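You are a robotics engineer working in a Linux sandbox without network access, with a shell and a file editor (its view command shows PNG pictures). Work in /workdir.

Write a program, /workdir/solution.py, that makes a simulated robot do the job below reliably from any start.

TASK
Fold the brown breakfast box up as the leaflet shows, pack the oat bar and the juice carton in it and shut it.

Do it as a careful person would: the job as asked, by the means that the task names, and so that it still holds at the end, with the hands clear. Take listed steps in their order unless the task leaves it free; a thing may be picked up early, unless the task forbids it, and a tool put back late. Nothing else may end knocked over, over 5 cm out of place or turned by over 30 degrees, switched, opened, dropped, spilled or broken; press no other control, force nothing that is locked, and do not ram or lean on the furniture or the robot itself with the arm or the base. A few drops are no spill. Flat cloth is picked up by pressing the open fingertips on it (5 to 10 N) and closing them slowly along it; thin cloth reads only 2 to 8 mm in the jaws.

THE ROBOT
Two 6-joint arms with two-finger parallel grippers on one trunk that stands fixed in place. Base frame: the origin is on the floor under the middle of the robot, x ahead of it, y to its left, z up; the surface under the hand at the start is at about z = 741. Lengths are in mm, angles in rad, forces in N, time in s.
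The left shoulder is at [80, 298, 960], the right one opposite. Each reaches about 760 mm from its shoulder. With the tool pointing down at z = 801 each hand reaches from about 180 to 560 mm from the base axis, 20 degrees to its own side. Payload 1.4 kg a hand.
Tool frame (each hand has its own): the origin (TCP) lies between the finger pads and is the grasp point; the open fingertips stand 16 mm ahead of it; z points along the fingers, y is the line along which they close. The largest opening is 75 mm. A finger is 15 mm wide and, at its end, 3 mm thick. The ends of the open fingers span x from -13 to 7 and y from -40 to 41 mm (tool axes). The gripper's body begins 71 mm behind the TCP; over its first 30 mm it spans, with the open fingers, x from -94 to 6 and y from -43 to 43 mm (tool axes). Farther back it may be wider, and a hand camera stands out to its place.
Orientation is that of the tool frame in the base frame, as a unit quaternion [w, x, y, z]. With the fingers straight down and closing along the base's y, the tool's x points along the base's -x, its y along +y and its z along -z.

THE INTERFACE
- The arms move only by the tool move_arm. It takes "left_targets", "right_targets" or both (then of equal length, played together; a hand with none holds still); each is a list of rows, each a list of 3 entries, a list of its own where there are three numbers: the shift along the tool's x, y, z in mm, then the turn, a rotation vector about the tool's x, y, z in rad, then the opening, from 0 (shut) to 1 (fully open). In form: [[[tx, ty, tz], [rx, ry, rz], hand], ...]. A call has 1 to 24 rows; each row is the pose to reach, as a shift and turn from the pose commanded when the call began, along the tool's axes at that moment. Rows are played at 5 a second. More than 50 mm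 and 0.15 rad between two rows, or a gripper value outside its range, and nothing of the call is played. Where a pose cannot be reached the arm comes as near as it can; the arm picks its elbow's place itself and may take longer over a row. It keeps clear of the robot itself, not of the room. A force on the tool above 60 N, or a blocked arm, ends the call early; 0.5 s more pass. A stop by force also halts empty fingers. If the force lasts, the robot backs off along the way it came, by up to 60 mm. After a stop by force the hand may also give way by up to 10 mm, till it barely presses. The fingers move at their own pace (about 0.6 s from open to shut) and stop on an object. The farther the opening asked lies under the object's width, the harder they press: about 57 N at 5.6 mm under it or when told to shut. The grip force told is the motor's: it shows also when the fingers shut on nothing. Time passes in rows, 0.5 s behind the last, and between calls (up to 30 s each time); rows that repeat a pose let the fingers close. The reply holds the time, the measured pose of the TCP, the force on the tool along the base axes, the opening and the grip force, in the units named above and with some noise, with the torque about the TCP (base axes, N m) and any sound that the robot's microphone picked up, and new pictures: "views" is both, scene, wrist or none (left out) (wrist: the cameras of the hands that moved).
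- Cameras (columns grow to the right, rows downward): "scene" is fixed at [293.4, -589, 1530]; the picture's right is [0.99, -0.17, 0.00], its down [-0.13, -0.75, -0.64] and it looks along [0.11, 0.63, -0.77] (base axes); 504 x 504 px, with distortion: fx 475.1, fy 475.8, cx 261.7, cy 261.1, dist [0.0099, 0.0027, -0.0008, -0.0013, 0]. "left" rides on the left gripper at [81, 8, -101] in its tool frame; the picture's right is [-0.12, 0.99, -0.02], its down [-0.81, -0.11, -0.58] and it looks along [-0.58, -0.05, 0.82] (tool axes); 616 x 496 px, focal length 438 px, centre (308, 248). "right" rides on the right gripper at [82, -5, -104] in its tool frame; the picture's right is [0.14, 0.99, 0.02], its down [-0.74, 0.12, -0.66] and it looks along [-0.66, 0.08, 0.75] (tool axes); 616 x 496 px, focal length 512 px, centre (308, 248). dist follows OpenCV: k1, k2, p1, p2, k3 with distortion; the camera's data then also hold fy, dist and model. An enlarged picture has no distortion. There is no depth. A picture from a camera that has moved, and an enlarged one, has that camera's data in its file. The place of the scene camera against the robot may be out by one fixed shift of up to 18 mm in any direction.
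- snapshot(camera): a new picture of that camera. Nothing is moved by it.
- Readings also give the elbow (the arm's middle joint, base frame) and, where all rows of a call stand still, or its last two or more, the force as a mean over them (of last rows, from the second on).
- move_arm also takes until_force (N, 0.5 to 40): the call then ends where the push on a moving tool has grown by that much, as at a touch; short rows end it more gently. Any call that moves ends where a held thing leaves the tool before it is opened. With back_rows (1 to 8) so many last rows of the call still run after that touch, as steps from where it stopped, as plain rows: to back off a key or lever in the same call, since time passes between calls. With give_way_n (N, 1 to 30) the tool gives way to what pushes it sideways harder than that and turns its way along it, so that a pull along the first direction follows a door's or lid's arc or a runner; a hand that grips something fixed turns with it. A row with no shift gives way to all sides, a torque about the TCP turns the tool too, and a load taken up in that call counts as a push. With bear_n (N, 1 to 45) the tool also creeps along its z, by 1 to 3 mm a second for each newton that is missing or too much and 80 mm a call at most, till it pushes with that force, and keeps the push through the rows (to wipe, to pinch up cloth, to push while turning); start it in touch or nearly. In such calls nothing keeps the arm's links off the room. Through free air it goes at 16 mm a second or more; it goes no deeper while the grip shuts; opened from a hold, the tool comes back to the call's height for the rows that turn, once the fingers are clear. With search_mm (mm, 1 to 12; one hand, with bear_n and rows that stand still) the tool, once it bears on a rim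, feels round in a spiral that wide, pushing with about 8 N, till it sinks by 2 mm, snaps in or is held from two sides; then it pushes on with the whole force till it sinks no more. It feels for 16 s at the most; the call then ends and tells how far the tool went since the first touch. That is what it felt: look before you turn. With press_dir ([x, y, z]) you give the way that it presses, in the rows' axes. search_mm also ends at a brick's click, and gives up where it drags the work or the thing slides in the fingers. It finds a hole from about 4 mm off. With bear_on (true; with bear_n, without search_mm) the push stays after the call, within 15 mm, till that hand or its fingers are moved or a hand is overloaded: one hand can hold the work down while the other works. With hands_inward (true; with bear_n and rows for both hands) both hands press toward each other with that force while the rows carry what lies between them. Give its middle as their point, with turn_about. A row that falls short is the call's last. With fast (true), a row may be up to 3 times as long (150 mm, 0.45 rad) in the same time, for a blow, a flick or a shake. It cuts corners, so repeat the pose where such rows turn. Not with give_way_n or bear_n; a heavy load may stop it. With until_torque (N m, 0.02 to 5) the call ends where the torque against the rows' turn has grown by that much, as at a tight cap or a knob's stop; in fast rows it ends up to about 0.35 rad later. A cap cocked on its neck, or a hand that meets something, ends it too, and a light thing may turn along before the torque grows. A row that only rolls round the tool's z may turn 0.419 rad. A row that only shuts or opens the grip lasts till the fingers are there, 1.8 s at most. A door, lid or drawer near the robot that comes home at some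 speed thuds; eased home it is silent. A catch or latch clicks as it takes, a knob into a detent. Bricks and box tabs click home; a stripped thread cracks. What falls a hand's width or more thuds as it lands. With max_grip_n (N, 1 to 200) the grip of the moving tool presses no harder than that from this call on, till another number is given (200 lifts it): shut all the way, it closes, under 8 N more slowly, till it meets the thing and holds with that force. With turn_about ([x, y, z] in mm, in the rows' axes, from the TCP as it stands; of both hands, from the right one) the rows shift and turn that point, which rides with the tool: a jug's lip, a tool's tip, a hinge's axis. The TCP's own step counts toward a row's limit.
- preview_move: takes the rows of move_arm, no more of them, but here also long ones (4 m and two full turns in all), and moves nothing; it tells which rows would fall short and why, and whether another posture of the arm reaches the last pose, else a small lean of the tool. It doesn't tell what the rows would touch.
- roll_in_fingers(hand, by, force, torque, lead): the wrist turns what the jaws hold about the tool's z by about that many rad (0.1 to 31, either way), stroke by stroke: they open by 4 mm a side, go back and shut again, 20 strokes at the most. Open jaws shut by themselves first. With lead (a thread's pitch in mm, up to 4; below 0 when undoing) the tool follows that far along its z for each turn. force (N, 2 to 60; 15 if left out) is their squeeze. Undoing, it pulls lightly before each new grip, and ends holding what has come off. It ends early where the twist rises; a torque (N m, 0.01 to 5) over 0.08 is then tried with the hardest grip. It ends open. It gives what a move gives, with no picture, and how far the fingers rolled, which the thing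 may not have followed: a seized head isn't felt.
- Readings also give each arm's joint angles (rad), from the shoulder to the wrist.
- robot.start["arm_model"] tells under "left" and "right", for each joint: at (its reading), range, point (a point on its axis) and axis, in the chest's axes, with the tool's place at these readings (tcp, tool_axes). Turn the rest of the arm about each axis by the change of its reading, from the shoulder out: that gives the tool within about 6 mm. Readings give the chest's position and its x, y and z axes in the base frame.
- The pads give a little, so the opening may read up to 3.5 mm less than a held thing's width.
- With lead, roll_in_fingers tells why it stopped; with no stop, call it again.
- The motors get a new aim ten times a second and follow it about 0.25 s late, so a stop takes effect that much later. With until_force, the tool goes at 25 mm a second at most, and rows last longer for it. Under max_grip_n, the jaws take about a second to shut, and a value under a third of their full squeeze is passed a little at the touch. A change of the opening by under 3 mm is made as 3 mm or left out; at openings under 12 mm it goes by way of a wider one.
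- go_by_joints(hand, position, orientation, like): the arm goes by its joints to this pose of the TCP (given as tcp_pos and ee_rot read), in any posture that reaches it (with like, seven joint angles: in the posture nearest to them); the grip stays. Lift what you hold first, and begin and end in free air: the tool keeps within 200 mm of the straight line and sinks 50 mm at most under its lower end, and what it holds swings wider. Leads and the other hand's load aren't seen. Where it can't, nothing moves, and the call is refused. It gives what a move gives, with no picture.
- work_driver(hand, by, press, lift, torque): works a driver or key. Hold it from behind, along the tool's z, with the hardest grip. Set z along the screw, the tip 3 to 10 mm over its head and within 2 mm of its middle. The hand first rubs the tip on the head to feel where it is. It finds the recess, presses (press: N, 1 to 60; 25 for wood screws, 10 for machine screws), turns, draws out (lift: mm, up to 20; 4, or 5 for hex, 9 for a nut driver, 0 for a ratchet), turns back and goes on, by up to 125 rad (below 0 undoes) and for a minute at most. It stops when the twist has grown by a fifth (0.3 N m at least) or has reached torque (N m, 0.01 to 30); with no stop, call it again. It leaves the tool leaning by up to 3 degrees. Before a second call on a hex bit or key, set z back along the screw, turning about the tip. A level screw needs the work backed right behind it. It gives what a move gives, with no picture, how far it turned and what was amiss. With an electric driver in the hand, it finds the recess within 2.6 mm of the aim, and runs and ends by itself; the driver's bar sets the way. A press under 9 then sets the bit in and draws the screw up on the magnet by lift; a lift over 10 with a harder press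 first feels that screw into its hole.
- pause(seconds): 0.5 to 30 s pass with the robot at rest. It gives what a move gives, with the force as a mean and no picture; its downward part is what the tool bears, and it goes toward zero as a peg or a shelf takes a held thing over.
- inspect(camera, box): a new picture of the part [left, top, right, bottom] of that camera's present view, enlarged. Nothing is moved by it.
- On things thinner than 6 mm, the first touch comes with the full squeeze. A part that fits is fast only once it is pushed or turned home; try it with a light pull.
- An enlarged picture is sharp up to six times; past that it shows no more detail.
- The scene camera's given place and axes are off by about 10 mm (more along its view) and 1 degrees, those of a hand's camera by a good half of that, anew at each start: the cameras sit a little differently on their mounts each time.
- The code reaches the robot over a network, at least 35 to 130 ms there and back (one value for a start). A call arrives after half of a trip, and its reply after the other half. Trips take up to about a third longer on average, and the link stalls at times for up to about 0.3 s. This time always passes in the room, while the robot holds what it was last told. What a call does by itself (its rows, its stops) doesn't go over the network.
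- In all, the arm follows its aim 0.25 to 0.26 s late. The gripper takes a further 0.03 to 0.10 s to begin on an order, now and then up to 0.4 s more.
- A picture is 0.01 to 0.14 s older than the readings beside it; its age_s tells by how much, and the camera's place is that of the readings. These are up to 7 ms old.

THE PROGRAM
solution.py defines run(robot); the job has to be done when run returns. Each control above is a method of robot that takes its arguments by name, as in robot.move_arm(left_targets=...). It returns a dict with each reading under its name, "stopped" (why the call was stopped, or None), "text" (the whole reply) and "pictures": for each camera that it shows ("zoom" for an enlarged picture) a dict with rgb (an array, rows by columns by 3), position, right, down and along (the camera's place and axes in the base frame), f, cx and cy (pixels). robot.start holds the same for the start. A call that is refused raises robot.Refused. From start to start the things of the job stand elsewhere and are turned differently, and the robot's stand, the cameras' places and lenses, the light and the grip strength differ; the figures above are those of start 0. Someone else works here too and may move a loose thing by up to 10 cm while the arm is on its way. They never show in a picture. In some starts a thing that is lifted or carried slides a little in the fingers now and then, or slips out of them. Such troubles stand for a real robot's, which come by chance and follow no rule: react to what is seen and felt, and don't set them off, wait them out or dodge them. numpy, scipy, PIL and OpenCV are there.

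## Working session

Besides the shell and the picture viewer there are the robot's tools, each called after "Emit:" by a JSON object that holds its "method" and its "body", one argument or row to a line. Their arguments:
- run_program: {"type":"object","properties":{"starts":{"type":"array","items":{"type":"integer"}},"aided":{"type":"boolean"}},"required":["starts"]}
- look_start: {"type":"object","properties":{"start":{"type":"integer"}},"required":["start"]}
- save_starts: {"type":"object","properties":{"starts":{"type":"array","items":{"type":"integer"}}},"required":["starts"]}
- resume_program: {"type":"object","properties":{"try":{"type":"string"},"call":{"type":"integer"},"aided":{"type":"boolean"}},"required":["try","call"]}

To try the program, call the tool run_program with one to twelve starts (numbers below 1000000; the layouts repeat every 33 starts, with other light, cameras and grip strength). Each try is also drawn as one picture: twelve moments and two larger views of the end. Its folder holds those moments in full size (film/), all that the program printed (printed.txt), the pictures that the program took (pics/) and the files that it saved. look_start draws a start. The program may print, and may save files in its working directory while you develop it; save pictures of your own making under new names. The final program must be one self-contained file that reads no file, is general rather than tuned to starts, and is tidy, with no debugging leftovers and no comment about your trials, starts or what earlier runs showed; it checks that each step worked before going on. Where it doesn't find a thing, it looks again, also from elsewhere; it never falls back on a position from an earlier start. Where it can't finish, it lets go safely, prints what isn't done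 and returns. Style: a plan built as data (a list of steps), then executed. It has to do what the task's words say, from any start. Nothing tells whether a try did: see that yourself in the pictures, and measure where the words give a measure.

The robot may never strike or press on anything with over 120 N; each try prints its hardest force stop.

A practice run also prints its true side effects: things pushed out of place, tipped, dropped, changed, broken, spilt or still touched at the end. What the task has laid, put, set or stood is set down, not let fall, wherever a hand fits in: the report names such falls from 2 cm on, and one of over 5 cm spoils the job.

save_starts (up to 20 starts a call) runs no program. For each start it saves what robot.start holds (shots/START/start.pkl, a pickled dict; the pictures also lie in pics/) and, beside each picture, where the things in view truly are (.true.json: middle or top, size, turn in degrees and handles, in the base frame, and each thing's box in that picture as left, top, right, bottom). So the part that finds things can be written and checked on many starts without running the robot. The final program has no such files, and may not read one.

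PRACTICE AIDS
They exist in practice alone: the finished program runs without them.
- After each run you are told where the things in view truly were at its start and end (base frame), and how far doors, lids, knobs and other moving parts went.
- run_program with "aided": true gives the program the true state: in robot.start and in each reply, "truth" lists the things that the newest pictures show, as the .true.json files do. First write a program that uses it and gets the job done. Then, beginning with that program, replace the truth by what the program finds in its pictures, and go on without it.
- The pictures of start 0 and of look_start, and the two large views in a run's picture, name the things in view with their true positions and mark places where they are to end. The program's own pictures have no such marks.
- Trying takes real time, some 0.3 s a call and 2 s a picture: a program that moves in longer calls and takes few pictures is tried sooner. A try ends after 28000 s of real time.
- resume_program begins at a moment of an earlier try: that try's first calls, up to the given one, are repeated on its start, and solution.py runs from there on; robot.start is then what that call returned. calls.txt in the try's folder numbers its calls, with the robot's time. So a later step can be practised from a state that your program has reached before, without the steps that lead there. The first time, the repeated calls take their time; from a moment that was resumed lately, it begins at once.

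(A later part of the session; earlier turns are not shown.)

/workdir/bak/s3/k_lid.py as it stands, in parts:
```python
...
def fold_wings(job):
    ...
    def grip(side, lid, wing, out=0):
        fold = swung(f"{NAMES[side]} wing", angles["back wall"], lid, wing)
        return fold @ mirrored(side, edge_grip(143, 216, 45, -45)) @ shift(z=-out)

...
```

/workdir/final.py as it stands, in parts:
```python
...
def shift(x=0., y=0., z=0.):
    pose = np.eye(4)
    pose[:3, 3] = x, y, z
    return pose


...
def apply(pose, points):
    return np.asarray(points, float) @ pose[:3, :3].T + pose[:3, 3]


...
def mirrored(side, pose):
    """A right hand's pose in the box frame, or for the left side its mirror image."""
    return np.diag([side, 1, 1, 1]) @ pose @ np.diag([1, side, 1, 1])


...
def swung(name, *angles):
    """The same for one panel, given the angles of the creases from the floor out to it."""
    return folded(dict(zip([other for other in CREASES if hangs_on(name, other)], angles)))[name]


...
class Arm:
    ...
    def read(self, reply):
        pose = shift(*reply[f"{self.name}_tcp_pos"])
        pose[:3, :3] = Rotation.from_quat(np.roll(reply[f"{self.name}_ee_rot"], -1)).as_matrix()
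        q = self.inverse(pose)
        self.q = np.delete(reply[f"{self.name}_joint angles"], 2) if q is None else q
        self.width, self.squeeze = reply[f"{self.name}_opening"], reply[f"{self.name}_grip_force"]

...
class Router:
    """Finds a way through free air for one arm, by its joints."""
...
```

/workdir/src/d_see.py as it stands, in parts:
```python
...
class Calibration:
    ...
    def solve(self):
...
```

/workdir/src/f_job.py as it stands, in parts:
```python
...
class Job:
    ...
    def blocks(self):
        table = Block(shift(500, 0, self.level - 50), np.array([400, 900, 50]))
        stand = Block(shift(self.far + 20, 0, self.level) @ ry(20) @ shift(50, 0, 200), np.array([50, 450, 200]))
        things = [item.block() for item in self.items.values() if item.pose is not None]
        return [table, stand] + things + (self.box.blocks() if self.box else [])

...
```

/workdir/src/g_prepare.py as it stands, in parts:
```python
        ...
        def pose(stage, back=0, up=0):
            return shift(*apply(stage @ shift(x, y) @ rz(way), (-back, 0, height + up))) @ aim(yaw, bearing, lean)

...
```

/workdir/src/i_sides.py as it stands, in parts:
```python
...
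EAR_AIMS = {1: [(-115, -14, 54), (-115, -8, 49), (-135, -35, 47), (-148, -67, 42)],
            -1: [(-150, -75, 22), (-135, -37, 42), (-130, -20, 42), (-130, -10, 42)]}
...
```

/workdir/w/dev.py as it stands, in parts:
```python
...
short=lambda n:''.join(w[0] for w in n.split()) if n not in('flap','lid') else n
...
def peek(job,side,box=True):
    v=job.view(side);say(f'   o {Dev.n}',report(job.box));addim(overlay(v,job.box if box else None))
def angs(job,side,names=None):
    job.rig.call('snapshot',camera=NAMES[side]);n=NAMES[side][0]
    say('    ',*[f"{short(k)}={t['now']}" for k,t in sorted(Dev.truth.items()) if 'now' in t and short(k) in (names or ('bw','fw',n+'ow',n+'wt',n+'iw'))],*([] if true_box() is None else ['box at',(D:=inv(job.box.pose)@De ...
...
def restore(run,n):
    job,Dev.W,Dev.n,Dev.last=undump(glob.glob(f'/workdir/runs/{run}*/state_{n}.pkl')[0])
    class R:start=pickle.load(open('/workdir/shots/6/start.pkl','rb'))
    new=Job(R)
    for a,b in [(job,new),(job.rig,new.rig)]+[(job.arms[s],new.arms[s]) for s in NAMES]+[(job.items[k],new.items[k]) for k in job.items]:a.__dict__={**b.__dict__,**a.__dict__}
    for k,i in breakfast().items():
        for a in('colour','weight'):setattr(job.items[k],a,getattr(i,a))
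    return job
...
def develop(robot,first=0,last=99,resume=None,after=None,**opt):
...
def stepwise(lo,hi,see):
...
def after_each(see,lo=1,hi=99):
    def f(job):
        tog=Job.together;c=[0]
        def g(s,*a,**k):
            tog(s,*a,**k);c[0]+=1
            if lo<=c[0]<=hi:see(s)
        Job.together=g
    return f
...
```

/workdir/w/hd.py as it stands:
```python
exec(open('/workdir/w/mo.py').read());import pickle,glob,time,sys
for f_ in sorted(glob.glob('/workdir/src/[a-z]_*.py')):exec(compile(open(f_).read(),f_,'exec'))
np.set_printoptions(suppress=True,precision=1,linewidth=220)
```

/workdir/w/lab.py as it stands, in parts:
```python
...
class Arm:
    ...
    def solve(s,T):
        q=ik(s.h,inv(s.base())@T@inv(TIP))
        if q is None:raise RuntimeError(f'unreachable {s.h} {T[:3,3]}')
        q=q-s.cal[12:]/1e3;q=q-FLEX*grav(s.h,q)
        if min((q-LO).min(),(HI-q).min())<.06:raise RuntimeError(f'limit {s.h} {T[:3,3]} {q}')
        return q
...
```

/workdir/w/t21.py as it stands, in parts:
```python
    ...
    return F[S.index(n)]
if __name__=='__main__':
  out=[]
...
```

```bash
cd /workdir && cat src/c_arm.py
```

```text
# ---------------------------------------------------------------------------------- the arms

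FULL = 75.
TIP = shift(0.5, 0, 14)
TOOL = shift(-44, 0, -166.3) @ DOWN
LOWEST = np.array([-2.583, -1.536, .035, -1.536, .035, -2.059])
HIGHEST = np.array([3.019, 2.059, 3.054, 1.536, 3.107, 2.059])
STIFFNESS = np.array([80, 80, 80, 10, 10, 10.])               # N m per rad
FRICTION = np.array([6, 7.6, 6.8, 20, 19, 20]) / 1e3          # rad that a moving joint trails
LOAD_FRICTION = np.array([0, 2.15, 2.15, 10, 12, 0]) / 1e3    # the same, per N m of load
FLEX = np.array([1, 1.2, 0, 6, 6, 6]) / 1e3                   # rad per N m that the motor doesn't read
PLAY = np.array([2.8, 2.8, 2.8, 6.5, 6.5, 6.5]) / 1e3         # rad of backlash to either side
MASSES = [(1, (0, 0, 132), 1.5), (2, (122, 0, 50), 1.), (3, (0, 0, -50), .5), (4, (0, 0, -35), .4),
          (5, (0, 0, -75), .7)]
SLACK = .15
TRUNK = Block(shift(58, 0, 830), np.array([100, 360, 45]))

# Balls that cover an arm: link, x, y, z, radius, and which way the ball moves as the jaws open.
BALLS = np.array(
    [(1, 0, 0, z, 44, 0) for z in (130, 200, 264)]
    + [(2, x, 0, 60, r, 0) for x, r in ((30, 36), (80, 35), (125, 35), (165, 35), (205, 42), (248, 48))]
    + [(3, 44, 0, -36, 37, 0), (3, 71, 0, -76, 38, 0), (4, 5, 0, 0, 37, 0)]
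    + [(6, -43, 0, -145, 33, 0), (6, -44, 0, -110, 32, 0)]
    + [(6, x, y, -86, 15, 0) for x in (-82, -45, -8) for y in (-30, 30)]
    + [(6, x, 0, z, r, 0) for x, z, r in ((25, -108, 9), (45, -110, 8), (65, -114, 8), (90, -118, 17))]
    + [(6, x, y * jaw, z, r, jaw) for jaw in (-1, 1) for x, y, z, r in
       ((0, 1, 9, 5), (-3, 2, -5, 6), (-10, 4, -22, 10), (-3, 10, -52, 12), (-40, 8, -50, 12), (-82, 12, -65, 10))],
    float)


class Arm:
    """Kinematics of one arm, its calibration, and what it was last told."""

    def __init__(self, side, reply):
        self.side, self.name = side, NAMES[side]
        self.shoulder = np.array([60, -300 * side, 960.])
        self.joints = [(shift(*self.shoulder), 2, side, 0), (shift(20), 1, 1, 0), (shift(z=264), 1, 1, np.pi / 2),
                       (shift(245, 0, 60), 1, 1, np.pi / 2), (shift(z=-74), 0, -side, np.pi / 2),
                       (np.eye(4), 2, -side, 0)]
        self.set_errors(np.zeros(23))
        self.friction, self.sag = np.ones(6), np.zeros(6)
        self.read(reply)
        self.command, self.wanted = self.q.copy(), self.q.copy()
        self.motion, self.trim, self.wrench = np.zeros(6), np.zeros(6), np.zeros(6)
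        self.goal, self.opening = self.tip(), FULL
        self.in_step = False

    def set_errors(self, errors):
        """Takes the errors of the shoulder's place, the camera's mount, the joints' zeros, flex and play."""
        self.errors = errors
        self.base = shift(*errors[3:6]) @ about(self.shoulder, turn((errors[:3] + (0, -16, 0)) / 1e3))
        self.mount = shift(*errors[9:12]) @ turn(errors[6:9] / 1e3)
        self.zeros = errors[12:18] / 1e3
        self.flex = FLEX + np.r_[0, errors[[18, 19, 20, 20, 20]]] / 1e3
        self.play = PLAY + np.repeat(errors[21:], 3) / 1e3

    def read(self, reply):
        pose = shift(*reply[f"{self.name}_tcp_pos"])
        pose[:3, :3] = Rotation.from_quat(np.roll(reply[f"{self.name}_ee_rot"], -1)).as_matrix()
        q = self.inverse(pose)
        self.q = np.delete(reply[f"{self.name}_joint angles"], 2) if q is None else q
        self.width, self.squeeze = reply[f"{self.name}_opening"], reply[f"{self.name}_grip_force"]

    def frames(self, q):
        """The poses of the six links and the tool, for one set of joint angles or many."""
        pose, frames = np.eye(4), []
        for (offset, axis, sign, zero), angle in zip(self.joints, np.transpose(q)):
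            pose = pose @ offset @ spin(axis, sign * (angle - zero))
            frames.append(pose)
        return np.stack(frames + [pose @ TOOL], -3)

    def tool(self, q):
        return self.frames(q)[-1]

    def inverse(self, tool):
        wrist = tool @ inv(TOOL)
        x, y, z = wrist[:3, 3] - self.shoulder
        bearing = np.arctan2(y, x)
        rest = spin(2, -bearing) @ wrist
        pitch, roll = np.arctan2(rest[0, 2], rest[2, 2]), np.arctan2(rest[1, 0], rest[1, 1])
        out, up = np.hypot(x, y) - 20 + 74 * np.sin(pitch), z + 74 * np.cos(pitch)
        upper, fore = 264, np.hypot(245, 60)
        bend = (out ** 2 + up ** 2 - upper ** 2 - fore ** 2) / (2 * upper * fore)
        if abs(bend) > 1:
            return None
        lift = np.arctan2(out, up) - np.arctan2(fore * np.sqrt(1 - bend ** 2), upper + fore * bend)
        elbow = np.arccos(bend) + np.arctan2(60, 245)
        return np.array([self.side * bearing, lift, elbow, pitch + np.pi - lift - elbow,
                         np.pi / 2 + self.side * np.arcsin(np.clip(rest[1, 2], -1, 1)), -self.side * roll])

    def statics(self, q):
        """The torques of gravity on the joints, and the Jacobian (m, rad) of the fingertips."""
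        frames = self.frames(q)
        axes = np.array([sign * frame[:3, axis] for (_, axis, sign, _), frame in zip(self.joints, frames)])
        origins, gravity = frames[:6, :3, 3], np.zeros(6)
        for link, centre, mass in MASSES:
            lever = apply(frames[link], centre) - origins
            gravity[:link + 1] += (9.81e-3 * mass * (lever[:, 0] * axes[:, 1] - lever[:, 1] * axes[:, 0]))[:link + 1]
        return gravity, np.hstack([np.cross(axes, (frames[6] @ TIP)[:3, 3] - origins) / 1e3, axes]).T

    def true_joints(self, q, motion=0, wrench=np.zeros(6)):
        gravity, jacobian = self.statics(q)
        load = gravity - jacobian.T @ wrench
        return q + self.zeros + self.flex * load + self.play * np.clip(load / .25 - motion, -1, 1)

    def tip(self):
        """Where the middle between the fingertips truly is."""
        return self.base @ self.tool(self.true_joints(self.q, self.motion, self.wrench)) @ TIP

    def solve(self, tip, slack=0.):
        """The joint readings that put the fingertips at a pose, or None if it is out of reach.

        A wrist joint at its end may leave the hand's turn short by `slack` rad.
        """
        exact = self.inverse(inv(self.base) @ tip @ inv(TIP))
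        if exact is None:
            return None
        exact = 2 * exact - self.true_joints(exact)
        q = exact.clip(LOWEST + .07, HIGHEST - .07)
        if (abs(q - exact) > np.repeat((0, slack), 3)).any():
            return None
        for _ in range(2 * int((q != exact).any())):
            lack = ((self.tool(exact) - self.tool(q)) @ TIP)[:3, 3]
            q[:3] += np.linalg.solve(self.statics(q)[1][:3, :3], lack / 1e3)
        return q

    def order(self, q, wrench):
        """The command that brings the soft joints to q while the hand exerts a wrench."""
        self.motion = np.clip(self.motion + (q - self.wanted) / .002, -1, 1)
        self.wanted, self.wrench = q, wrench
        gravity, jacobian = self.statics(q)
        torque = jacobian.T @ wrench
        lead = self.motion * self.friction * (FRICTION + LOAD_FRICTION * abs(gravity - torque))
        lead += self.true_joints(q) - self.true_joints(q, self.motion, wrench)
        return np.clip(q + lead + (torque - self.sag * gravity) / STIFFNESS + self.trim, LOWEST + .04, HIGHEST - .04)

    def lack(self):
        """What the joints still lack of the posture that is wanted."""
        return self.true_joints(self.wanted) - self.true_joints(self.q, self.motion, self.wrench)

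    def halt(self):
        """Drops what was wanted, so that the next move begins where the hand is."""
        self.wanted, self.goal, self.wrench, self.trim = self.q, self.tip(), np.zeros(6), np.zeros(6)

    def off_goal(self):
        return apart(self.tip(), self.goal)[0]

    def insist(self, share=.7):
        """Makes the next commands lead by more, where something holds the hand back."""
        self.trim = np.clip(self.trim + share * self.lack(), -.12, .12)

    def relax(self):
        self.trim = np.zeros(6)

    def learn_lag(self, views):
        """Learns each joint's friction and sag from how far it lagged its command in some views."""
        lags = np.array([view.command - view.q for view in views])
        gravity = np.array([self.statics(view.q)[0] for view in views])
        rubs = np.array([view.motion for view in views]) * (FRICTION + LOAD_FRICTION * abs(gravity))
        for joint, noise in enumerate(FRICTION / 3):
            causes = np.c_[rubs[:, joint], -gravity[:, joint] / STIFFNESS[joint]] / noise
            rows, values = np.vstack([causes, np.diag([3, 25])]), np.r_[lags[:, joint] / noise, 3, 0]
            self.friction[joint], self.sag[joint] = np.linalg.lstsq(rows, values, rcond=None)[0]

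    def balls(self, q, opening):
        local = np.c_[BALLS[:, 1:4], np.ones(len(BALLS))]
        local[:, 1] += BALLS[:, 5] * opening / 2
        frames = self.base @ self.frames(q + self.zeros)
        return np.einsum("...kij,kj->...ki", frames[..., BALLS[:, 0].astype(int), :3, :], local)


class Router:
    """Finds a way through free air for one arm, by its joints."""

    def __init__(self, arm, other, blocks, opening):
        self.arm, self.opening = arm, opening
        self.other = other.balls(other.q, other.opening)
        self.to_block = inv(np.array([block.pose for block in [TRUNK] + blocks]))[:, :3]
        self.half = np.array([block.half for block in [TRUNK] + blocks])

    def gaps(self, q):
        """For each posture, the gap to each block and to the other arm."""
        balls, radii = self.arm.balls(q, self.opening), BALLS[:, 4]
        local = np.einsum("bij,nkj->nkbi", self.to_block[..., :3], balls[:, 6:]) + self.to_block[..., 3]
        blocks = (norm(np.maximum(abs(local) - self.half, 0), axis=-1) - radii[6:, None]).min(1)
        other = (norm(balls[:, :, None] - self.other, axis=-1) - radii[:, None] - radii).min((1, 2))
        return np.c_[blocks, other - 18]

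    def length(self, start, end):
        return norm(self.arm.balls(start, 0) - self.arm.balls(end, 0), axis=-1).max(-1)

    def route(self, start, end):
        """The postures to pass, ending with `end`. Near its ends the way may be as tight as they are."""
        ends = np.array([start, end])
        at_ends = self.gaps(ends) - 2

        def free(first, second, margin):
            q = np.linspace(first, second, int(self.length(first, second) / 14) + 3)
            allowed = [gap + .25 * self.length(q, posture)[:, None] for posture, gap in zip(ends, at_ends)]
            return (self.gaps(q) >= np.minimum(np.minimum(*allowed), margin)).all()

        if free(start, end, 22):
            return [end]
        random = np.random.default_rng(0)
        detours = [(out, -up, fold * up, 0, 0, 0) for out in (.25, 0, -.25, -.5) for up in (.05, .3, .6) for fold in (0, 1)]
        detours += list(random.normal(size=(30, 6)) * random.uniform(.1, .45, (30, 1)))
        vias = (np.linspace(start, end, 5)[:, None] + detours).reshape(-1, 6)
        vias = vias.clip(LOWEST + (1, .9, .45, .5, .25, .15), HIGHEST - (1, .3, .4, .1, .25, .15))
        vias = vias[self.gaps(vias).min(1) > 22]
        vias = vias[np.argsort(self.length(vias, start) + self.length(vias, end))]
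        for margin in (22, 10):
            after, before = [], []
            for via in vias:
                from_start, to_end = free(start, via, margin), free(via, end, margin)
                if from_start and to_end:
                    return [via, end]
                after += [via] * int(from_start)
                before += [via] * int(to_end)
            for first, second in itertools.product(after[:45:3], before[:45:3]):
                if free(first, second, margin):
                    return [first, second, end]
        raise Trouble(f"the {self.arm.name} arm finds no free way")


# A waypoint: the fingertips' pose, the opening, and the force and moment (N m) to exert there.
# A pose or an opening that is left out stays as it is.
At = namedtuple("At", "pose opening force moment", defaults=(None, None, (0, 0, 0), (0, 0, 0)))


class Rig:
    """Moves the arms along true poses, making up for their soft joints."""

    def __init__(self, robot):
        self.robot = robot
        self.arms = {side: Arm(side, robot.start) for side in NAMES}
        self.clicks = 0

    def call(self, control, **arguments):
        try:
            reply = getattr(self.robot, control)(**arguments)
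        except self.robot.Refused as refusal:
            raise Trouble(f"{control} was refused: {refusal}") from refusal
        if "left_tcp_pos" in reply:
            for arm in self.arms.values():
                arm.read(reply)
        self.clicks += sum(line.count("click") for line in reply["text"].splitlines() if line.startswith("heard"))
        return reply

    def play(self, rows, laden=False, **options):
        """Sends {arm: [(joint command, opening), ...]} to the robot. `laden` tells that a thing is carried.

        The robot also stops where card merely slides off a finger. The rows then go on from there.
        """
        stops = 0
        while any(rows.values()):
            targets = {}
            for arm, steps in rows.items():
                start = inv(arm.tool(arm.command))
                moves = [(start @ arm.tool(q), opening) for q, opening in steps[:24]]
                targets[f"{arm.name}_targets"] = [[move[:3, 3].tolist(), rotvec(move).tolist(), opening / FULL]
                                                  for move, opening in moves]
            reply = self.call("move_arm", **targets, **options)
            reason = reply["stopped"]
            if not reason:
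                for arm, steps in rows.items():
                    arm.command = steps[:24][-1][0]
                short = [arm for arm in rows if f"{arm.name} hand out of reach" in reply["text"]]
                if short:
                    self.lose_step(short)
                    self.give_up(rows, "a pose was out of reach")
                rows = {arm: steps[24:] for arm, steps in rows.items()}
                continue
            slid, stops = re.search(r"row (\d+).*held thing", reason), stops + 1
            first, count = int(slid[1]) - 1 if slid else 0, max(map(len, rows.values()))
            rows = {arm: rows.get(arm, [(arm.command, arm.opening)] * count)[first:] for arm in self.arms.values()}
            self.lose_step(rows)
            lost = any(f"{arm.name} hand" in reason and steps[0][1] == 0 and not 1.3 < arm.width < 11
                       for arm, steps in rows.items())
            if not slid or lost or laden or stops > 8:
                self.give_up(rows, reason.split(";")[0])
            lead_in = {arm: [] for arm in rows}
            self.extend(lead_in, {arm: steps[0][0] for arm, steps in rows.items()})
            rows = {arm: [(q, steps[0][1]) for q, _ in lead_in[arm]] + steps for arm, steps in rows.items()}

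    @staticmethod
    def lose_step(arms):
        """Notes that arms no longer follow their last command, but hold where they are."""
        for arm in arms:
            arm.command, arm.in_step = arm.q, False

    @staticmethod
    def give_up(arms, reason):
        for arm in arms:
            arm.halt()
        raise Trouble(reason)

    @staticmethod
    def extend(rows, commands):
        """Adds one command for each arm to the rows, in as many rows as the robot needs for it."""
        last = {arm: rows[arm][-1][0] if rows[arm] else arm.command for arm in rows}
        steps = np.array([apart(arm.tool(last[arm]), arm.tool(commands[arm])) for arm in rows])
        count = int((steps / (46, 8)).max()) + 1
        for arm in rows:
            rows[arm] += [(q, arm.opening) for q in np.linspace(last[arm], commands[arm], count + 1)[1:]]

    def move(self, paths, frame, speed=150, dwell=0, **options):
        """Takes arms together along straight lines through their waypoints, given in a frame."""
        rows = {arm: [] for arm in paths}
        for index in range(max(map(len, paths.values()))):
            legs, seconds = {}, 0
            for arm, path in paths.items():
                point = path[min(index, len(path) - 1)]
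                point = point if isinstance(point, At) else At(point)
                goal = arm.goal if point.pose is None else frame @ point.pose
                wrench = np.r_[frame[:3, :3] @ point.force, frame[:3, :3] @ point.moment]
                arm.opening = arm.opening if point.opening is None else float(point.opening)
                legs[arm] = arm.goal, goal, arm.wrench, wrench
                distance, angle = apart(arm.goal, goal)
                seconds = max(seconds, distance / speed, angle / 35, norm((wrench - arm.wrench)[:3]) / 20)
            for share in np.linspace(0, 1, max(1, int(np.ceil(5 * seconds - .01))) + 1)[1:]:
                commands = {}
                for arm, (start, goal, before, after) in legs.items():
                    arm.goal = blend(start, goal, share)
                    q = arm.solve(arm.goal, SLACK)
                    if q is None:
                        raise Trouble(f"the {arm.name} arm cannot reach {arm.goal[:3, 3].round()}")
                    commands[arm] = arm.order(q, before + share * (after - before))
                self.extend(rows, commands)
        self.play({arm: steps + steps[-1:] * dwell for arm, steps in rows.items()}, **options)

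    def resume_step(self, arm):
        """Gives an arm in free air an absolute command, so that the relative ones add up again."""
        tool = arm.tool(arm.command)
        self.call("go_by_joints", hand=arm.name, position=tool[:3, 3].tolist(),
                  orientation=np.roll(Rotation.from_matrix(tool[:3, :3]).as_quat(), 1).tolist(),
                  like=np.insert(arm.command, 2, 0).tolist())
        arm.in_step = True

    def travel(self, arm, tip, blocks, opening=None):
        """Takes an arm through free air to a pose, round the blocks and the other arm."""
        end = arm.solve(tip, SLACK)
        if end is None:
            raise Trouble(f"the {arm.name} arm cannot reach {tip[:3, 3].round()}")
        opening = arm.opening if opening is None else float(opening)
        router = Router(arm, self.arms[-arm.side], blocks, max(opening, arm.opening))
        route = router.route(arm.wanted, end)
        if not arm.in_step:
            self.resume_step(arm)
        rows, arm.opening, arm.goal, arm.trim = {arm: []}, opening, tip, np.zeros(6)
        for via in route:
            start = arm.wanted
            count = int(max(router.length(start, via) / 26, norm(via - start) / .1)) + 3
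            for share in (1 - cos(np.linspace(0, 180, count)[1:])) / 2:
                self.extend(rows, {arm: arm.order(start + share * (via - start), np.zeros(6))})
        self.play({arm: rows[arm] + rows[arm][-1:]})

    def settle(self, arm):
        """Works off what a hand still lacks of its goal."""
        for _ in range(2):
            error = arm.lack()
            if arm.off_goal() < .8:
                return
            off = abs(error) > np.array([1, 1, 1, 2, 2, 6]) * 1.2e-3
            onward = np.sign(error) * arm.motion > .9
            arm.motion = np.where(off, np.sign(error), arm.motion)
            fresh = np.where(onward, arm.command + error, arm.order(arm.wanted, arm.wrench))
            rows = {arm: []}
            self.extend(rows, {arm: np.where(off, fresh, arm.command)})
            self.play({arm: rows[arm] + rows[arm][-1:]})
```

```bash
cd /workdir && cat solution.py; cat > solution.py <<'E'
exec(open('/workdir/w/dev.py').read())
TRIES=1
def see(job):
    peek(job,1,False);angs(job,1,('rbe','bw','lid','rw','fw','rfe'))
def run(robot):develop(robot,first=10,last=11,resume=('163_start76',247),before=stepwise(3,3,see),joints=1)
E
```

```text
exec(open('/workdir/w/dev.py').read())
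TRIES=1
def see(job):
    scene(job,(90,40,50),60);angs(job,1,('bw','rbe','rw','lid'))
def run(robot):develop(robot,first=10,last=11,resume=('163_start76',247),before=after_each(see,2,3))
```

Emit:
{"method": "resume_program", "body": {
  "try": "163_start76",
  "call": 247,
  "aided": true
}}

```text
start 76: the program ran to its end; ended at 602 s after 40 calls; force stops 0; side effects: togo back is still touched; togo left dust is still touched; togo left back ear is still touched; picture: runs/165_start76/film.png
truly, at the start (base frame, mm): brown breakfast box middle [376.0, -82.0, 734.0], turned -31.0 degrees; oat bar middle [482.0, 293.0, 741.0], turned -29.0 degrees; brown breakfast box inside top [378.0, -78.0, 736.0], turned -31.0 degrees; juice carton middle [363.0, -406.0, 747.0], turned -59.0 degrees; brown breakfast box left back ear middle [311.0, 73.0, 734.0], turned to 0.0 degrees (shut 90.0, open 0.0); brown breakfast box left outer wall middle [253.0, -9.0, 734.0], turned to -0.0 degrees (shut 90.0, open 0.0); brown breakfast box left wall top middle [221.0, 11.0, 734.0], turned to -0.0 degrees (shut 90.0, open 0.0); brown breakfast box back wall middle [428.0, 5.0, 734.0], turned to -0.0 degrees (shut 90.0, open 0.0); brown breakfast box left lid wing middle [373.0, 154.0, 734.0], turned to 0.0 degrees (shut 90.0, open 0.0); brown breakfast box left inner wall middle [189.0, 30.0, 734.0], turned to -0.0 degrees (shut 90.0, open 0.0); brown breakfast box lid middle [479.0, 91.0, 734.0], turned to 0.0 degrees (shut 90.0, open 0.0); brown breakfast box left front ear middle [209.0, -98.0, 734.0], turned to -0.0 degrees (shut 90.0, open 0.0); brown breakfast box front wall middle [325.0, -168.0, 734.0], turned to 0.0 degrees (shut 90.0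, open 0.0); brown breakfast box tuck flap middle [528.0, 173.0, 734.0], turned to -0.0 degrees (shut 90.0, open 0.0); brown breakfast box right back ear middle [543.0, -65.0, 734.0], turned to 0.0 degrees (shut 90.0, open 0.0); brown breakfast box right lid wing middle [585.0, 29.0, 734.0], turned to 0.0 degrees (shut 90.0, open 0.0)
truly, at the end (base frame, mm): brown breakfast box middle [468.0, -6.0, 737.0], turned -85.0 degrees; oat bar middle [581.0, 343.0, 741.0], turned 5.0 degrees; brown breakfast box inside top [472.0, -5.0, 739.0], turned -85.0 degrees; juice carton middle [571.0, -326.0, 747.0], turned -92.0 degrees; brown breakfast box left back ear middle [523.0, 136.0, 766.0], turned to -0.5 degrees (shut 90.0, open 0.0); brown breakfast box left lid wing middle [530.0, 128.0, 868.0], turned to 0.2 degrees (shut 90.0, open 0.0); brown breakfast box left outer wall middle [454.0, 137.0, 734.0], turned to 1.6 degrees (shut 90.0, open 0.0); brown breakfast box back wall middle [536.0, 2.0, 772.0], turned to 86.5 degrees (shut 90.0, open 0.0); brown breakfast box left wall top middle [450.0, 174.0, 734.0], turned to 1.1 degrees (shut 90.0, open 0.0); brown breakfast box lid middle [542.0, 5.0, 871.0], turned to -0.2 degrees (shut 90.0, open 0.0); brown breakfast box right lid wing middle [554.0, -117.0, 875.0], turned to 0.0 degrees (shut 90.0, open 0.0); brown breakfast box right front ear middle [399.0, -141.0, 775.0], turned to -35.4 degrees (shut 90.0, open 0.0); brown breakfast box left inner wall middle [447.0, 211.0, 736.0], turned to 1.2 degrees (shut 90.0, open 0.0); brown breakfast box left front ear middle [374.0, 116.0, 768.0], turned to -35.5 degrees (shut 90.0, open 0.0); brown breakfast box front wall middle [404.0, -11.0, 771.0], turned to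 94.6 degrees (shut 90.0, open 0.0); brown breakfast box right back ear middle [516.0, -107.0, 775.0], turned to 86.2 degrees (shut 90.0, open 0.0)
truly, parts that move: brown breakfast box left back ear turns from 90 (shut) to 0 (open) degrees: 0 at the start, -0.7 to 0 on the way, -0.5 at the end; brown breakfast box left outer wall turns from 90 (shut) to 0 (open) degrees: -0 at the start, -0 to 1.7 on the way, 1.6 at the end; brown breakfast box left wall top turns from 90 (shut) to 0 (open) degrees: -0 at the start, -0 to 1.1 on the way, 1.1 at the end; brown breakfast box back wall turns from 90 (shut) to 0 (open) degrees: -0 at the start, -0 to 94.9 on the way, 86.5 at the end; brown breakfast box left lid wing turns from 90 (shut) to 0 (open) degrees: 0 at the start, 0 to 0.2 on the way, 0.2 at the end; brown breakfast box left inner wall turns from 90 (shut) to 0 (open) degrees: -0 at the start, -0 to 1.2 on the way, 1.2 at the end; brown breakfast box lid turns from 90 (shut) to 0 (open) degrees: 0 at the start, -0.2 to 0 on the way, -0.2 at the end; brown breakfast box left front ear turns from 90 (shut) to 0 (open) degrees: -0 at the start, -35.5 to -0 on the way, -35.5 at the end
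done 109s
```

```bash
cd /workdir && cat runs/165*/log.txt | cut -c1-220
```

```text
== 247: 10 fold the right back ear in
248 l [-91  68  57] e[0.6 3.  1.2] f[-1.3 -0.9 -3.7] w2.3 rot[2.4 0.3 0.1]
     q[0.1 1.1 1.3 0.6 0.6 1.9] lack[ -2.  13. -20.  46. -12.  -1.] lead[-11.  56. -21.  53.  52. -18.] m[-1.  1. -1.  1. -1. -1.]

251 r [148  82  20] e[-6.9 -0.3  7.2] f[1.9 0.6 1.3] w0.0 rot[ 0.7 -0.2  1.1]
     q[0.  1.3 0.9 0.8 0.6 0.4] lack[-14.  15.   1. -11.  -1.   9.] lead[ -5.  -8.  19. -28.  19.  21.] m[ 1.  -0.4  1.  -1.   1.   1. ]

252 r [146  63  22] e[-4.9  0.2  0.9] f[ 1.7 -0.2  1.2] w0.0 rot[ 0.6 -0.2  0.8]
     q[0.  1.2 1.  0.7 0.7 0.4] lack[-11.   3.   1.   4.  -2.   4.] lead[ -2. -41.  18. -12.  18.  -8.] m[ 1. -1.  1. -1.  1. -1.]

   o 253 ERR [-0.5 -2.4 -1.4] 0.1 t2
     bw=86.9 lid=-0.2 rbe=24.5 rfe=-35.4 rw=0.0 box at [0.5 2.4 1.4] -0.1
255 r [143  52  23] e[-1.   2.9  1.1] f[ 0.7 -0.3  1. ] w0.0 rot[ 1.1 -0.6  0.4]
     q[0.  1.2 1.  0.8 0.7 0.4] lack[-5.  3.  6.  6. -8.  6.] lead[  4. -40.  23.  22.  12.  -6.] m[ 1. -1.  1.  1.  1. -1.]

   o 256 ERR [-0.5 -2.1 -1.4] 0.1 t2 rbe=22(33)
     bw=86.9 lid=-0.2 rbe=33.2 rfe=-35.4 rw=0.0 box at [0.5 2.2 1.4] -0.1
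258 r [137  41  23] e[3.4 3.  0.6] f[-0.5 -0.7  0.4] w0.0 rot[ 1.  -0.7 -0.3]
     q[0.  1.2 1.1 0.8 0.7 0.4] lack[  4.   9.  -7.  15. -11.   2.] lead[ 13. -34.  10.  30.   9.  14.] m[ 1. -1.  1.  1.  1.  1.]

   o 259 ERR [-0.2 -1.7 -1.4] 0.3 t2 rbe=22(44)
     bw=86.8 lid=-0.2 rbe=44.5 rfe=-35.4 rw=0.0 box at [0.2 1.7 1.4] -0.3
261 r [127  33  24] e[ 3.   2.4 -0.8] f[-0.4 -0.4  0.5] w0.0 rot[ 0.4 -0.8 -0.4]
     q[0.  1.  1.4 0.4 0.8 0.6] lack[  3.   3.  -1.   7. -14.  -1.] lead[ 12. -37.  16. -11.   5.  11.] m[ 1. -1.  1. -1.  1.  1.]

   o 262 ERR [ 0.1 -1.7 -1.4] 0.3 t2 rbe=22(61)
     bw=86.7 lid=-0.2 rbe=61.2 rfe=-35.4 rw=0.0 box at [-0.1  1.7  1.4] -0.3
264 r [116  28  24] e[ 1.8 -0.2 -1.6] f[-0.1 -0.1  0.7] w0.0 rot[-0.  -0.7 -0.2]
     q[0.1 0.9 1.7 0.1 0.8 0.8] lack[  1.   2.  -3.  -1. -12.   3.] lead[ 10. -36.  13. -21.   7.  15.] m[ 1. -1.  1. -1.  1.  1.]

   o 265 ERR [ 0.4 -1.7 -1.4] 0.4 t2 rbe=22(80)
     bw=86.7 lid=-0.2 rbe=80.2 rfe=-35.4 rw=0.0 box at [-0.4  1.7  1.4] -0.4
267 r [104  27  24] e[ 0.6 -2.5 -2.2] f[ 0.3 -0.3  0.7] w0.0 rot[ 0.  -0.4  0.1]
     q[ 0.1  0.9  1.8 -0.1  0.9  1. ] lack[ -1.   2. -12.   7.  -6.   5.] lead[  8. -35.   4. -15.  12.  17.] m[ 1. -1.  1. -1.  1.  1.]

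   o 268 ERR [ 0.3 -1.4 -1.4] 0.1 t2 rbe=22(97)
     bw=86.7 fw=94.6 lid=-0.2 rbe=97.1 rfe=-35.4 rw=0.0 box at [-0.3  1.4  1.4] -0.1
270 r [93 29 24] e[ 1.8 -3.1 -2.4] f[-0.4  0.1 -0.2] w0.0 rot[-0.3 -0.2 -0.1]
     q[ 0.2  0.8  2.  -0.3  1.1  1.1] lack[  2.   1. -12.   4.  -3.   3.] lead[ 11. -34.   4. -19.  15.  15.] m[ 1. -1.  1. -1.  1.  1.]

   o 271 ERR [ 0.5 -1.6 -1.4] 0.0 t2 rbe=22(110)
     bw=86.6 fw=94.6 lid=-0.2 rbe=110.3 rfe=-35.4 rw=0.0 box at [-0.5  1.6  1.4] -0.0
273 r [82 34 24] e[-0.1 -4.8 -2.9] f[ 0.8 -0.6  1.6] w0.0 rot[-0.8 -0.4 -0. ]
     q[ 0.3  0.8  2.  -0.3  1.3  1.2] lack[ -4.   3. -11.  -6.  -7.  -1.] lead[  5. -32.   5. -31.  10.  11.] m[ 1. -1.  1. -1.  1.  1.]

   o 274 ERR [ 0.5 -1.8 -1.4] -0.1 t2 rbe=22(126)
     bw=86.6 fw=94.6 lid=-0.2 rbe=125.9 rfe=-35.4 rw=0.0 box at [-0.5  1.8  1.4] 0.1
276 r [73 42 23] e[ 0.2 -5.  -3.6] f[-0.2  0.8  0. ] w0.0 rot[-1.  -0.3  0.4]
     q[ 0.3  0.7  2.  -0.3  1.5  1.3] lack[ -1.   0.  -5. -13.   3.   6.] lead[  8. -35. -25.   7.  19.  18.] m[ 1. -1. -1.  1.  1.  1.]

   o 277 ERR [ 0.5 -2.  -1.4] -0.1 t2 rbe=22(140)
     bw=86.6 fw=94.6 lid=-0.2 rbe=139.6 rfe=-35.4 rw=0.0 box at [-0.5  2.   1.4] 0.1
279 r [73 42 23] e[-0.1  0.9  0.2] f[0.6 0.5 1.9] w0.0 rot[-0.2 -0.5 -0.1]
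     q[ 0.3  0.7  2.  -0.3  1.5  1.3] lack[ -3.   0.   9. -15.  -9.   2.] lead[  3. -39. -19. -20.  20.  18.] m[ 1. -1. -1.  1.  1.  1.]

   o 280 ERR [ 0.4 -2.4 -1.4] -0.3 t2 rbe=22(145)
     bw=86.6 fw=94.6 lid=-0.2 rbe=144.6 rfe=-35.4 rw=0.0 box at [-0.4  2.4  1.4] 0.3
283 r [177  37  89] e[0.8 3.  1.1] f[-0.  -0.9 -0.1] w0.0 rot[ 0.9  0.  -0.1]
     q[-0.1  1.   1.2  0.9  0.7  0.4] lack[ 1.  3. -1. 16.  3. -2.] lead[ -7. -38. -23.  31. -17. -14.] m[-1. -1. -1.  1. -1. -1.]

   # 287 0.88/713 moved [-1.3  1.7  1.7] 0.3 ERR [-0.6 -0.7  0.3] -0.1 t2 bw=86(86) rbe=90(86)
== 287: end
done 109s
```

View /workdir/w/m.png

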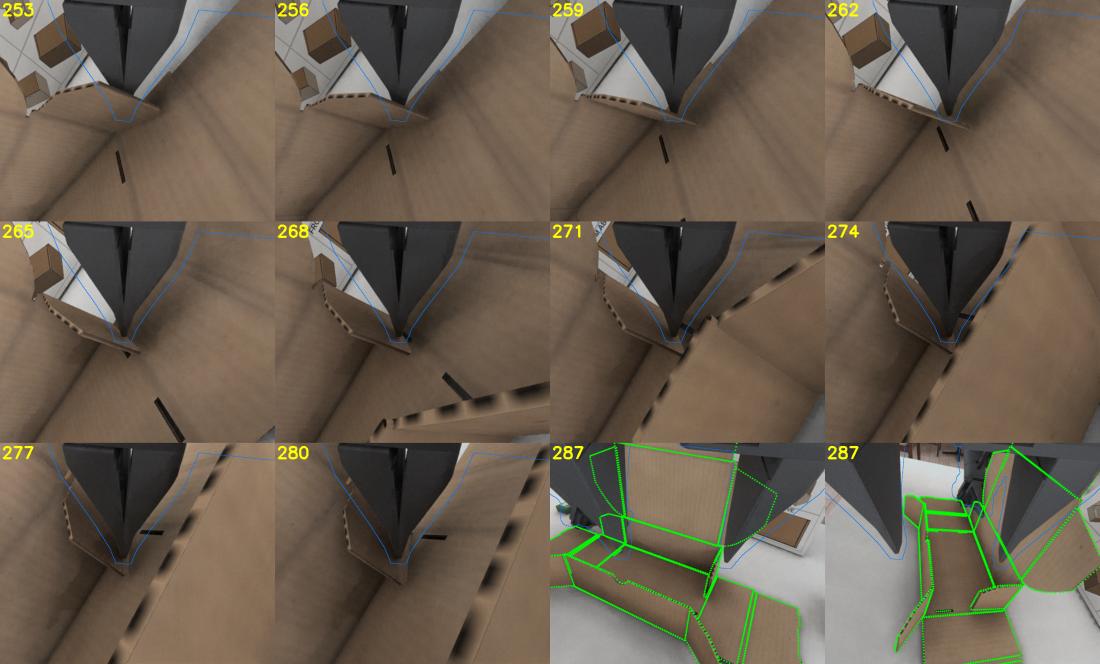

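```bash
cd /workdir && cat > w/t28.py <<'E'
exec(open('/workdir/w/dev.py').read())
import sys
def gaps(job,side,aims,verbose=1,up=20):
    angles=job.box.angles;ear=f'{NAMES[side]} back ear';arm=job.arms[side];out=[]
    names=list(PANELS)
    for angle in np.linspace(12,147,9):
        point=apply(swung(ear,86,angle),(side*146,66.5+up,-2.5));way=[np.interp(angle,(0,45,100,145),c) for c in zip(*aims)]
        P=shift(*point)@mirrored(side,aim(*way));q=arm.solve(job.box.pose@P)
        if q is None:print(angle,'unreachable');continue
        B=Box(job.box.pose,{**angles,'back wall':86,'front wall':94,f'{NAMES[side]} front ear':-35,ear:angle})
        g=Router(arm,job.arms[-side],B.blocks(),0).gaps(q[None])[0]
        G={n:g[1+names.index(n)] for n in('front wall',f'{NAMES[side]} front ear','lid',f'{NAMES[side]} wing','back wall',ear)}
        print(round(angle),'cam',apply(P,(90,0,-118)).round(),{short(k):round(v) for k,v in G.items()},'other',round(g[-1]),'q',q,'margin',np.minimum(q-LOWEST,HIGHEST-q).min().round(2))
if __name__=='__main__':
  job=restore('163_start76',247)
  for aims in [EAR_AIMS[1]]+[eval(a) for a in sys.argv[1:]]:print(aims);gaps(job,1,aims)
E
python w/t28.py "[(-115,-14,54),(-120,-12,49),(-150,-38,47),(-170,-62,42)]"; grep -n "EAR_AIMS = " -A1 bak/s*/i_sides.py bak/s*/*/i_sides.py 2>/dev/null| cut -c1-170 | grep "{1"
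```

```text
[(-115, -14, 54), (-115, -8, 49), (-135, -35, 47), (-148, -67, 42)]
12 cam [207. -40. 109.] {'fw': 110, 'rfe': 82, 'lid': 59, 'rw': 17, 'bw': 39, 'rbe': 2} other 218 q [-0.   1.3  1.   0.7  0.7  0.4] margin 0.62
29 cam [203. -48. 115.] {'fw': 108, 'rfe': 79, 'lid': 57, 'rw': 15, 'bw': 38, 'rbe': 3} other 215 q [0.  1.2 1.  0.8 0.7 0.4] margin 0.65
46 cam [195. -54. 121.] {'fw': 103, 'rfe': 75, 'lid': 55, 'rw': 16, 'bw': 35, 'rbe': 3} other 209 q [0.  1.2 1.1 0.8 0.7 0.4] margin 0.68
63 cam [172. -71. 119.] {'fw': 84, 'rfe': 56, 'lid': 53, 'rw': 19, 'bw': 34, 'rbe': 2} other 201 q [0.  1.  1.4 0.4 0.8 0.6] margin 0.72
80 cam [147. -82. 118.] {'fw': 66, 'rfe': 46, 'lid': 50, 'rw': 17, 'bw': 32, 'rbe': 1} other 190 q [0.1 0.9 1.7 0.1 0.8 0.8] margin 0.79
96 cam [119. -89. 117.] {'fw': 53, 'rfe': 45, 'lid': 46, 'rw': 19, 'bw': 31, 'rbe': -1} other 178 q [ 0.1  0.9  1.8 -0.1  0.9  1. ] margin 0.88
113 cam [ 86. -91. 112.] {'fw': 44, 'rfe': 44, 'lid': 40, 'rw': 23, 'bw': 30, 'rbe': -2} other 166 q [ 0.2  0.8  2.  -0.3  1.1  1.1] margin 0.93
130 cam [ 53. -86. 106.] {'fw': 31, 'rfe': 30, 'lid': 34, 'rw': 18, 'bw': 25, 'rbe': -4} other 153 q [ 0.3  0.8  2.  -0.3  1.3  1.2] margin 0.83
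147 cam [ 26. -75. 102.] {'fw': 22, 'rfe': 23, 'lid': 28, 'rw': 16, 'bw': 17, 'rbe': -5} other 143 q [ 0.3  0.7  2.  -0.3  1.5  1.3] margin 0.75
[(-115, -14, 54), (-120, -12, 49), (-150, -38, 47), (-170, -62, 42)]
12 cam [205. -41. 109.] {'fw': 108, 'rfe': 80, 'lid': 59, 'rw': 17, 'bw': 39, 'rbe': 2} other 218 q [-0.   1.2  1.1  0.7  0.7  0.5] margin 0.62
29 cam [198. -50. 116.] {'fw': 104, 'rfe': 75, 'lid': 57, 'rw': 16, 'bw': 38, 'rbe': 3} other 215 q [0.  1.2 1.1 0.7 0.7 0.5] margin 0.65
46 cam [187. -57. 122.] {'fw': 97, 'rfe': 70, 'lid': 55, 'rw': 17, 'bw': 36, 'rbe': 3} other 209 q [0.  1.1 1.2 0.6 0.7 0.6] margin 0.69
63 cam [162. -70. 124.] {'fw': 79, 'rfe': 58, 'lid': 53, 'rw': 23, 'bw': 34, 'rbe': 2} other 201 q [0.  1.  1.5 0.3 0.8 0.8] margin 0.74
80 cam [135. -77. 127.] {'fw': 66, 'rfe': 55, 'lid': 51, 'rw': 24, 'bw': 32, 'rbe': 1} other 190 q [0.1 0.9 1.7 0.  0.8 1. ] margin 0.81
96 cam [106. -78. 129.] {'fw': 59, 'rfe': 54, 'lid': 48, 'rw': 27, 'bw': 32, 'rbe': 0} other 179 q [ 0.1  0.8  1.9 -0.2  0.9  1.2] margin 0.82
113 cam [ 77. -74. 130.] {'fw': 42, 'rfe': 36, 'lid': 43, 'rw': 32, 'bw': 30, 'rbe': -2} other 166 q [ 0.2  0.8  2.  -0.3  1.1  1.4] margin 0.64
130 cam [ 48. -64. 130.] {'fw': 23, 'rfe': 22, 'lid': 37, 'rw': 35, 'bw': 25, 'rbe': -3} other 154 q [ 0.2  0.8  2.  -0.4  1.2  1.6] margin 0.49
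147 cam [ 25. -49. 130.] {'fw': 16, 'rfe': 17, 'lid': 30, 'rw': 31, 'bw': 17, 'rbe': -4} other 144 q [ 0.3  0.8  2.  -0.4  1.4  1.7] margin 0.37
bak/s10/i_sides.py:7:EAR_AIMS = {1: [(-115, -14, 54), (-115, -8, 49), (-135, -35, 47), (-148, -67, 42)],
bak/s11/i_sides.py:7:EAR_AIMS = {1: [(-115, -14, 54), (-115, -8, 49), (-135, -35, 47), (-148, -67, 42)],
bak/s12/i_sides.py:7:EAR_AIMS = {1: [(-115, -14, 54), (-115, -8, 49), (-135, -35, 47), (-148, -67, 42)],
bak/s2/i_sides.py:7:EAR_AIMS = {1: [(-115, -14, 54), (-115, -8, 49), (-130, -30, 47), (-135, -60, 42)],
bak/s3/i_sides.py:7:EAR_AIMS = {1: [(-115, -14, 54), (-115, -8, 49), (-130, -30, 47), (-135, -60, 42)],
bak/s4/i_sides.py:7:EAR_AIMS = {1: [(-115, -14, 54), (-115, -8, 49), (-130, -30, 47), (-135, -60, 42)],
bak/s5/i_sides.py:7:EAR_AIMS = {1: [(-115, -14, 54), (-115, -8, 49), (-130, -30, 47), (-135, -60, 42)],
bak/s6/i_sides.py:7:EAR_AIMS = {1: [(-115, -14, 54), (-115, -8, 49), (-130, -30, 47), (-135, -60, 42)],
bak/s7/i_sides.py:7:EAR_AIMS = {1: [(-115, -14, 54), (-115, -8, 49), (-130, -30, 47), (-135, -60, 42)],
bak/s8/i_sides.py:7:EAR_AIMS = {1: [(-115, -14, 54), (-115, -8, 49), (-130, -30, 47), (-135, -60, 42)],
bak/s9/i_sides.py:7:EAR_AIMS = {1: [(-115, -14, 54), (-115, -8, 49), (-130, -30, 47), (-135, -60, 42)],
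```

```bash
cd /workdir && cat > solution.py <<'E'
exec(open('/workdir/w/dev.py').read())
TRIES=1
def see(job):
    peek(job,1,False);peek(job,-1,False);angs(job,1,('rbe','bw','lid','rw','fw','rfe'))
def run(robot):develop(robot,first=10,last=11,resume=('163_start76',247),before=after_each(see,3,3),joints=1)
E
```

```text
(no output)
```

Emit:
{"method": "resume_program", "body": {
  "try": "163_start76",
  "call": 247,
  "aided": true
}}

```text
start 76: the program ran to its end; ended at 594 s after 17 calls; force stops 0; side effects: togo back is still touched; togo left dust is still touched; togo left back ear is still touched; picture: runs/166_start76/film.png
truly, at the start (base frame, mm): brown breakfast box middle [376.0, -82.0, 734.0], turned -31.0 degrees; oat bar middle [482.0, 293.0, 741.0], turned -29.0 degrees; brown breakfast box inside top [378.0, -78.0, 736.0], turned -31.0 degrees; juice carton middle [363.0, -406.0, 747.0], turned -59.0 degrees; brown breakfast box left back ear middle [311.0, 73.0, 734.0], turned to 0.0 degrees (shut 90.0, open 0.0); brown breakfast box left outer wall middle [253.0, -9.0, 734.0], turned to -0.0 degrees (shut 90.0, open 0.0); brown breakfast box left wall top middle [221.0, 11.0, 734.0], turned to -0.0 degrees (shut 90.0, open 0.0); brown breakfast box back wall middle [428.0, 5.0, 734.0], turned to -0.0 degrees (shut 90.0, open 0.0); brown breakfast box left lid wing middle [373.0, 154.0, 734.0], turned to 0.0 degrees (shut 90.0, open 0.0); brown breakfast box left inner wall middle [189.0, 30.0, 734.0], turned to -0.0 degrees (shut 90.0, open 0.0); brown breakfast box lid middle [479.0, 91.0, 734.0], turned to 0.0 degrees (shut 90.0, open 0.0); brown breakfast box left front ear middle [209.0, -98.0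, 734.0], turned to -0.0 degrees (shut 90.0, open 0.0); brown breakfast box front wall middle [325.0, -168.0, 734.0], turned to 0.0 degrees (shut 90.0, open 0.0); brown breakfast box tuck flap middle [528.0, 173.0, 734.0], turned to -0.0 degrees (shut 90.0, open 0.0); brown breakfast box right back ear middle [543.0, -65.0, 734.0], turned to 0.0 degrees (shut 90.0, open 0.0); brown breakfast box right lid wing middle [585.0, 29.0, 734.0], turned to 0.0 degrees (shut 90.0, open 0.0)
truly, at the end (base frame, mm): brown breakfast box middle [475.0, -1.0, 738.0], turned -83.0 degrees; oat bar middle [581.0, 343.0, 741.0], turned 5.0 degrees; brown breakfast box inside top [479.0, 0.0, 739.0], turned -83.0 degrees; juice carton middle [571.0, -326.0, 747.0], turned -92.0 degrees; brown breakfast box left back ear middle [528.0, 143.0, 766.0], turned to -1.5 degrees (shut 90.0, open 0.0); brown breakfast box left lid wing middle [536.0, 136.0, 868.0], turned to 0.2 degrees (shut 90.0, open 0.0); brown breakfast box left outer wall middle [457.0, 141.0, 734.0], turned to 2.0 degrees (shut 90.0, open 0.0); brown breakfast box back wall middle [544.0, 9.0, 773.0], turned to 85.3 degrees (shut 90.0, open 0.0); brown breakfast box left wall top middle [453.0, 179.0, 734.0], turned to 1.1 degrees (shut 90.0, open 0.0); brown breakfast box lid middle [552.0, 14.0, 871.0], turned to -0.2 degrees (shut 90.0, open 0.0); brown breakfast box right front ear middle [408.0, -138.0, 776.0], turned to -35.4 degrees (shut 90.0, open 0.0); brown breakfast box left inner wall middle [448.0, 216.0, 736.0], turned to 1.2 degrees (shut 90.0, open 0.0); brown breakfast box right lid wing middle [567.0, -108.0, 877.0], turned to 0.0 degrees (shut 90.0, open 0.0); brown breakfast box left front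 ear middle [375.0, 118.0, 766.0], turned to -35.5 degrees (shut 90.0, open 0.0); brown breakfast box front wall middle [409.0, -8.0, 772.0], turned to 89.7 degrees (shut 90.0, open 0.0); brown breakfast box right back ear middle [536.0, -116.0, 777.0], turned to 51.0 degrees (shut 90.0, open 0.0)
truly, parts that move: brown breakfast box left back ear turns from 90 (shut) to 0 (open) degrees: 0 at the start, -2.6 to 0 on the way, -1.5 at the end; brown breakfast box left outer wall turns from 90 (shut) to 0 (open) degrees: -0 at the start, -0 to 2.1 on the way, 2 at the end; brown breakfast box left wall top turns from 90 (shut) to 0 (open) degrees: -0 at the start, -0 to 1.1 on the way, 1.1 at the end; brown breakfast box back wall turns from 90 (shut) to 0 (open) degrees: -0 at the start, -0 to 94.9 on the way, 85.3 at the end; brown breakfast box left lid wing turns from 90 (shut) to 0 (open) degrees: 0 at the start, 0 to 0.2 on the way, 0.2 at the end; brown breakfast box left inner wall turns from 90 (shut) to 0 (open) degrees: -0 at the start, -0 to 1.2 on the way, 1.2 at the end; brown breakfast box lid turns from 90 (shut) to 0 (open) degrees: 0 at the start, -0.2 to 0 on the way, -0.2 at the end; brown breakfast box left front ear turns from 90 (shut) to 0 (open) degrees: -0 at the start, -35.5 to -0 on the way, -35.5 at the end
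Could not fold the right back ear in (attempt 1): the ear does not stay folded.
TROUBLE 264 could not fold the right back ear in ['carry_out:47']
```

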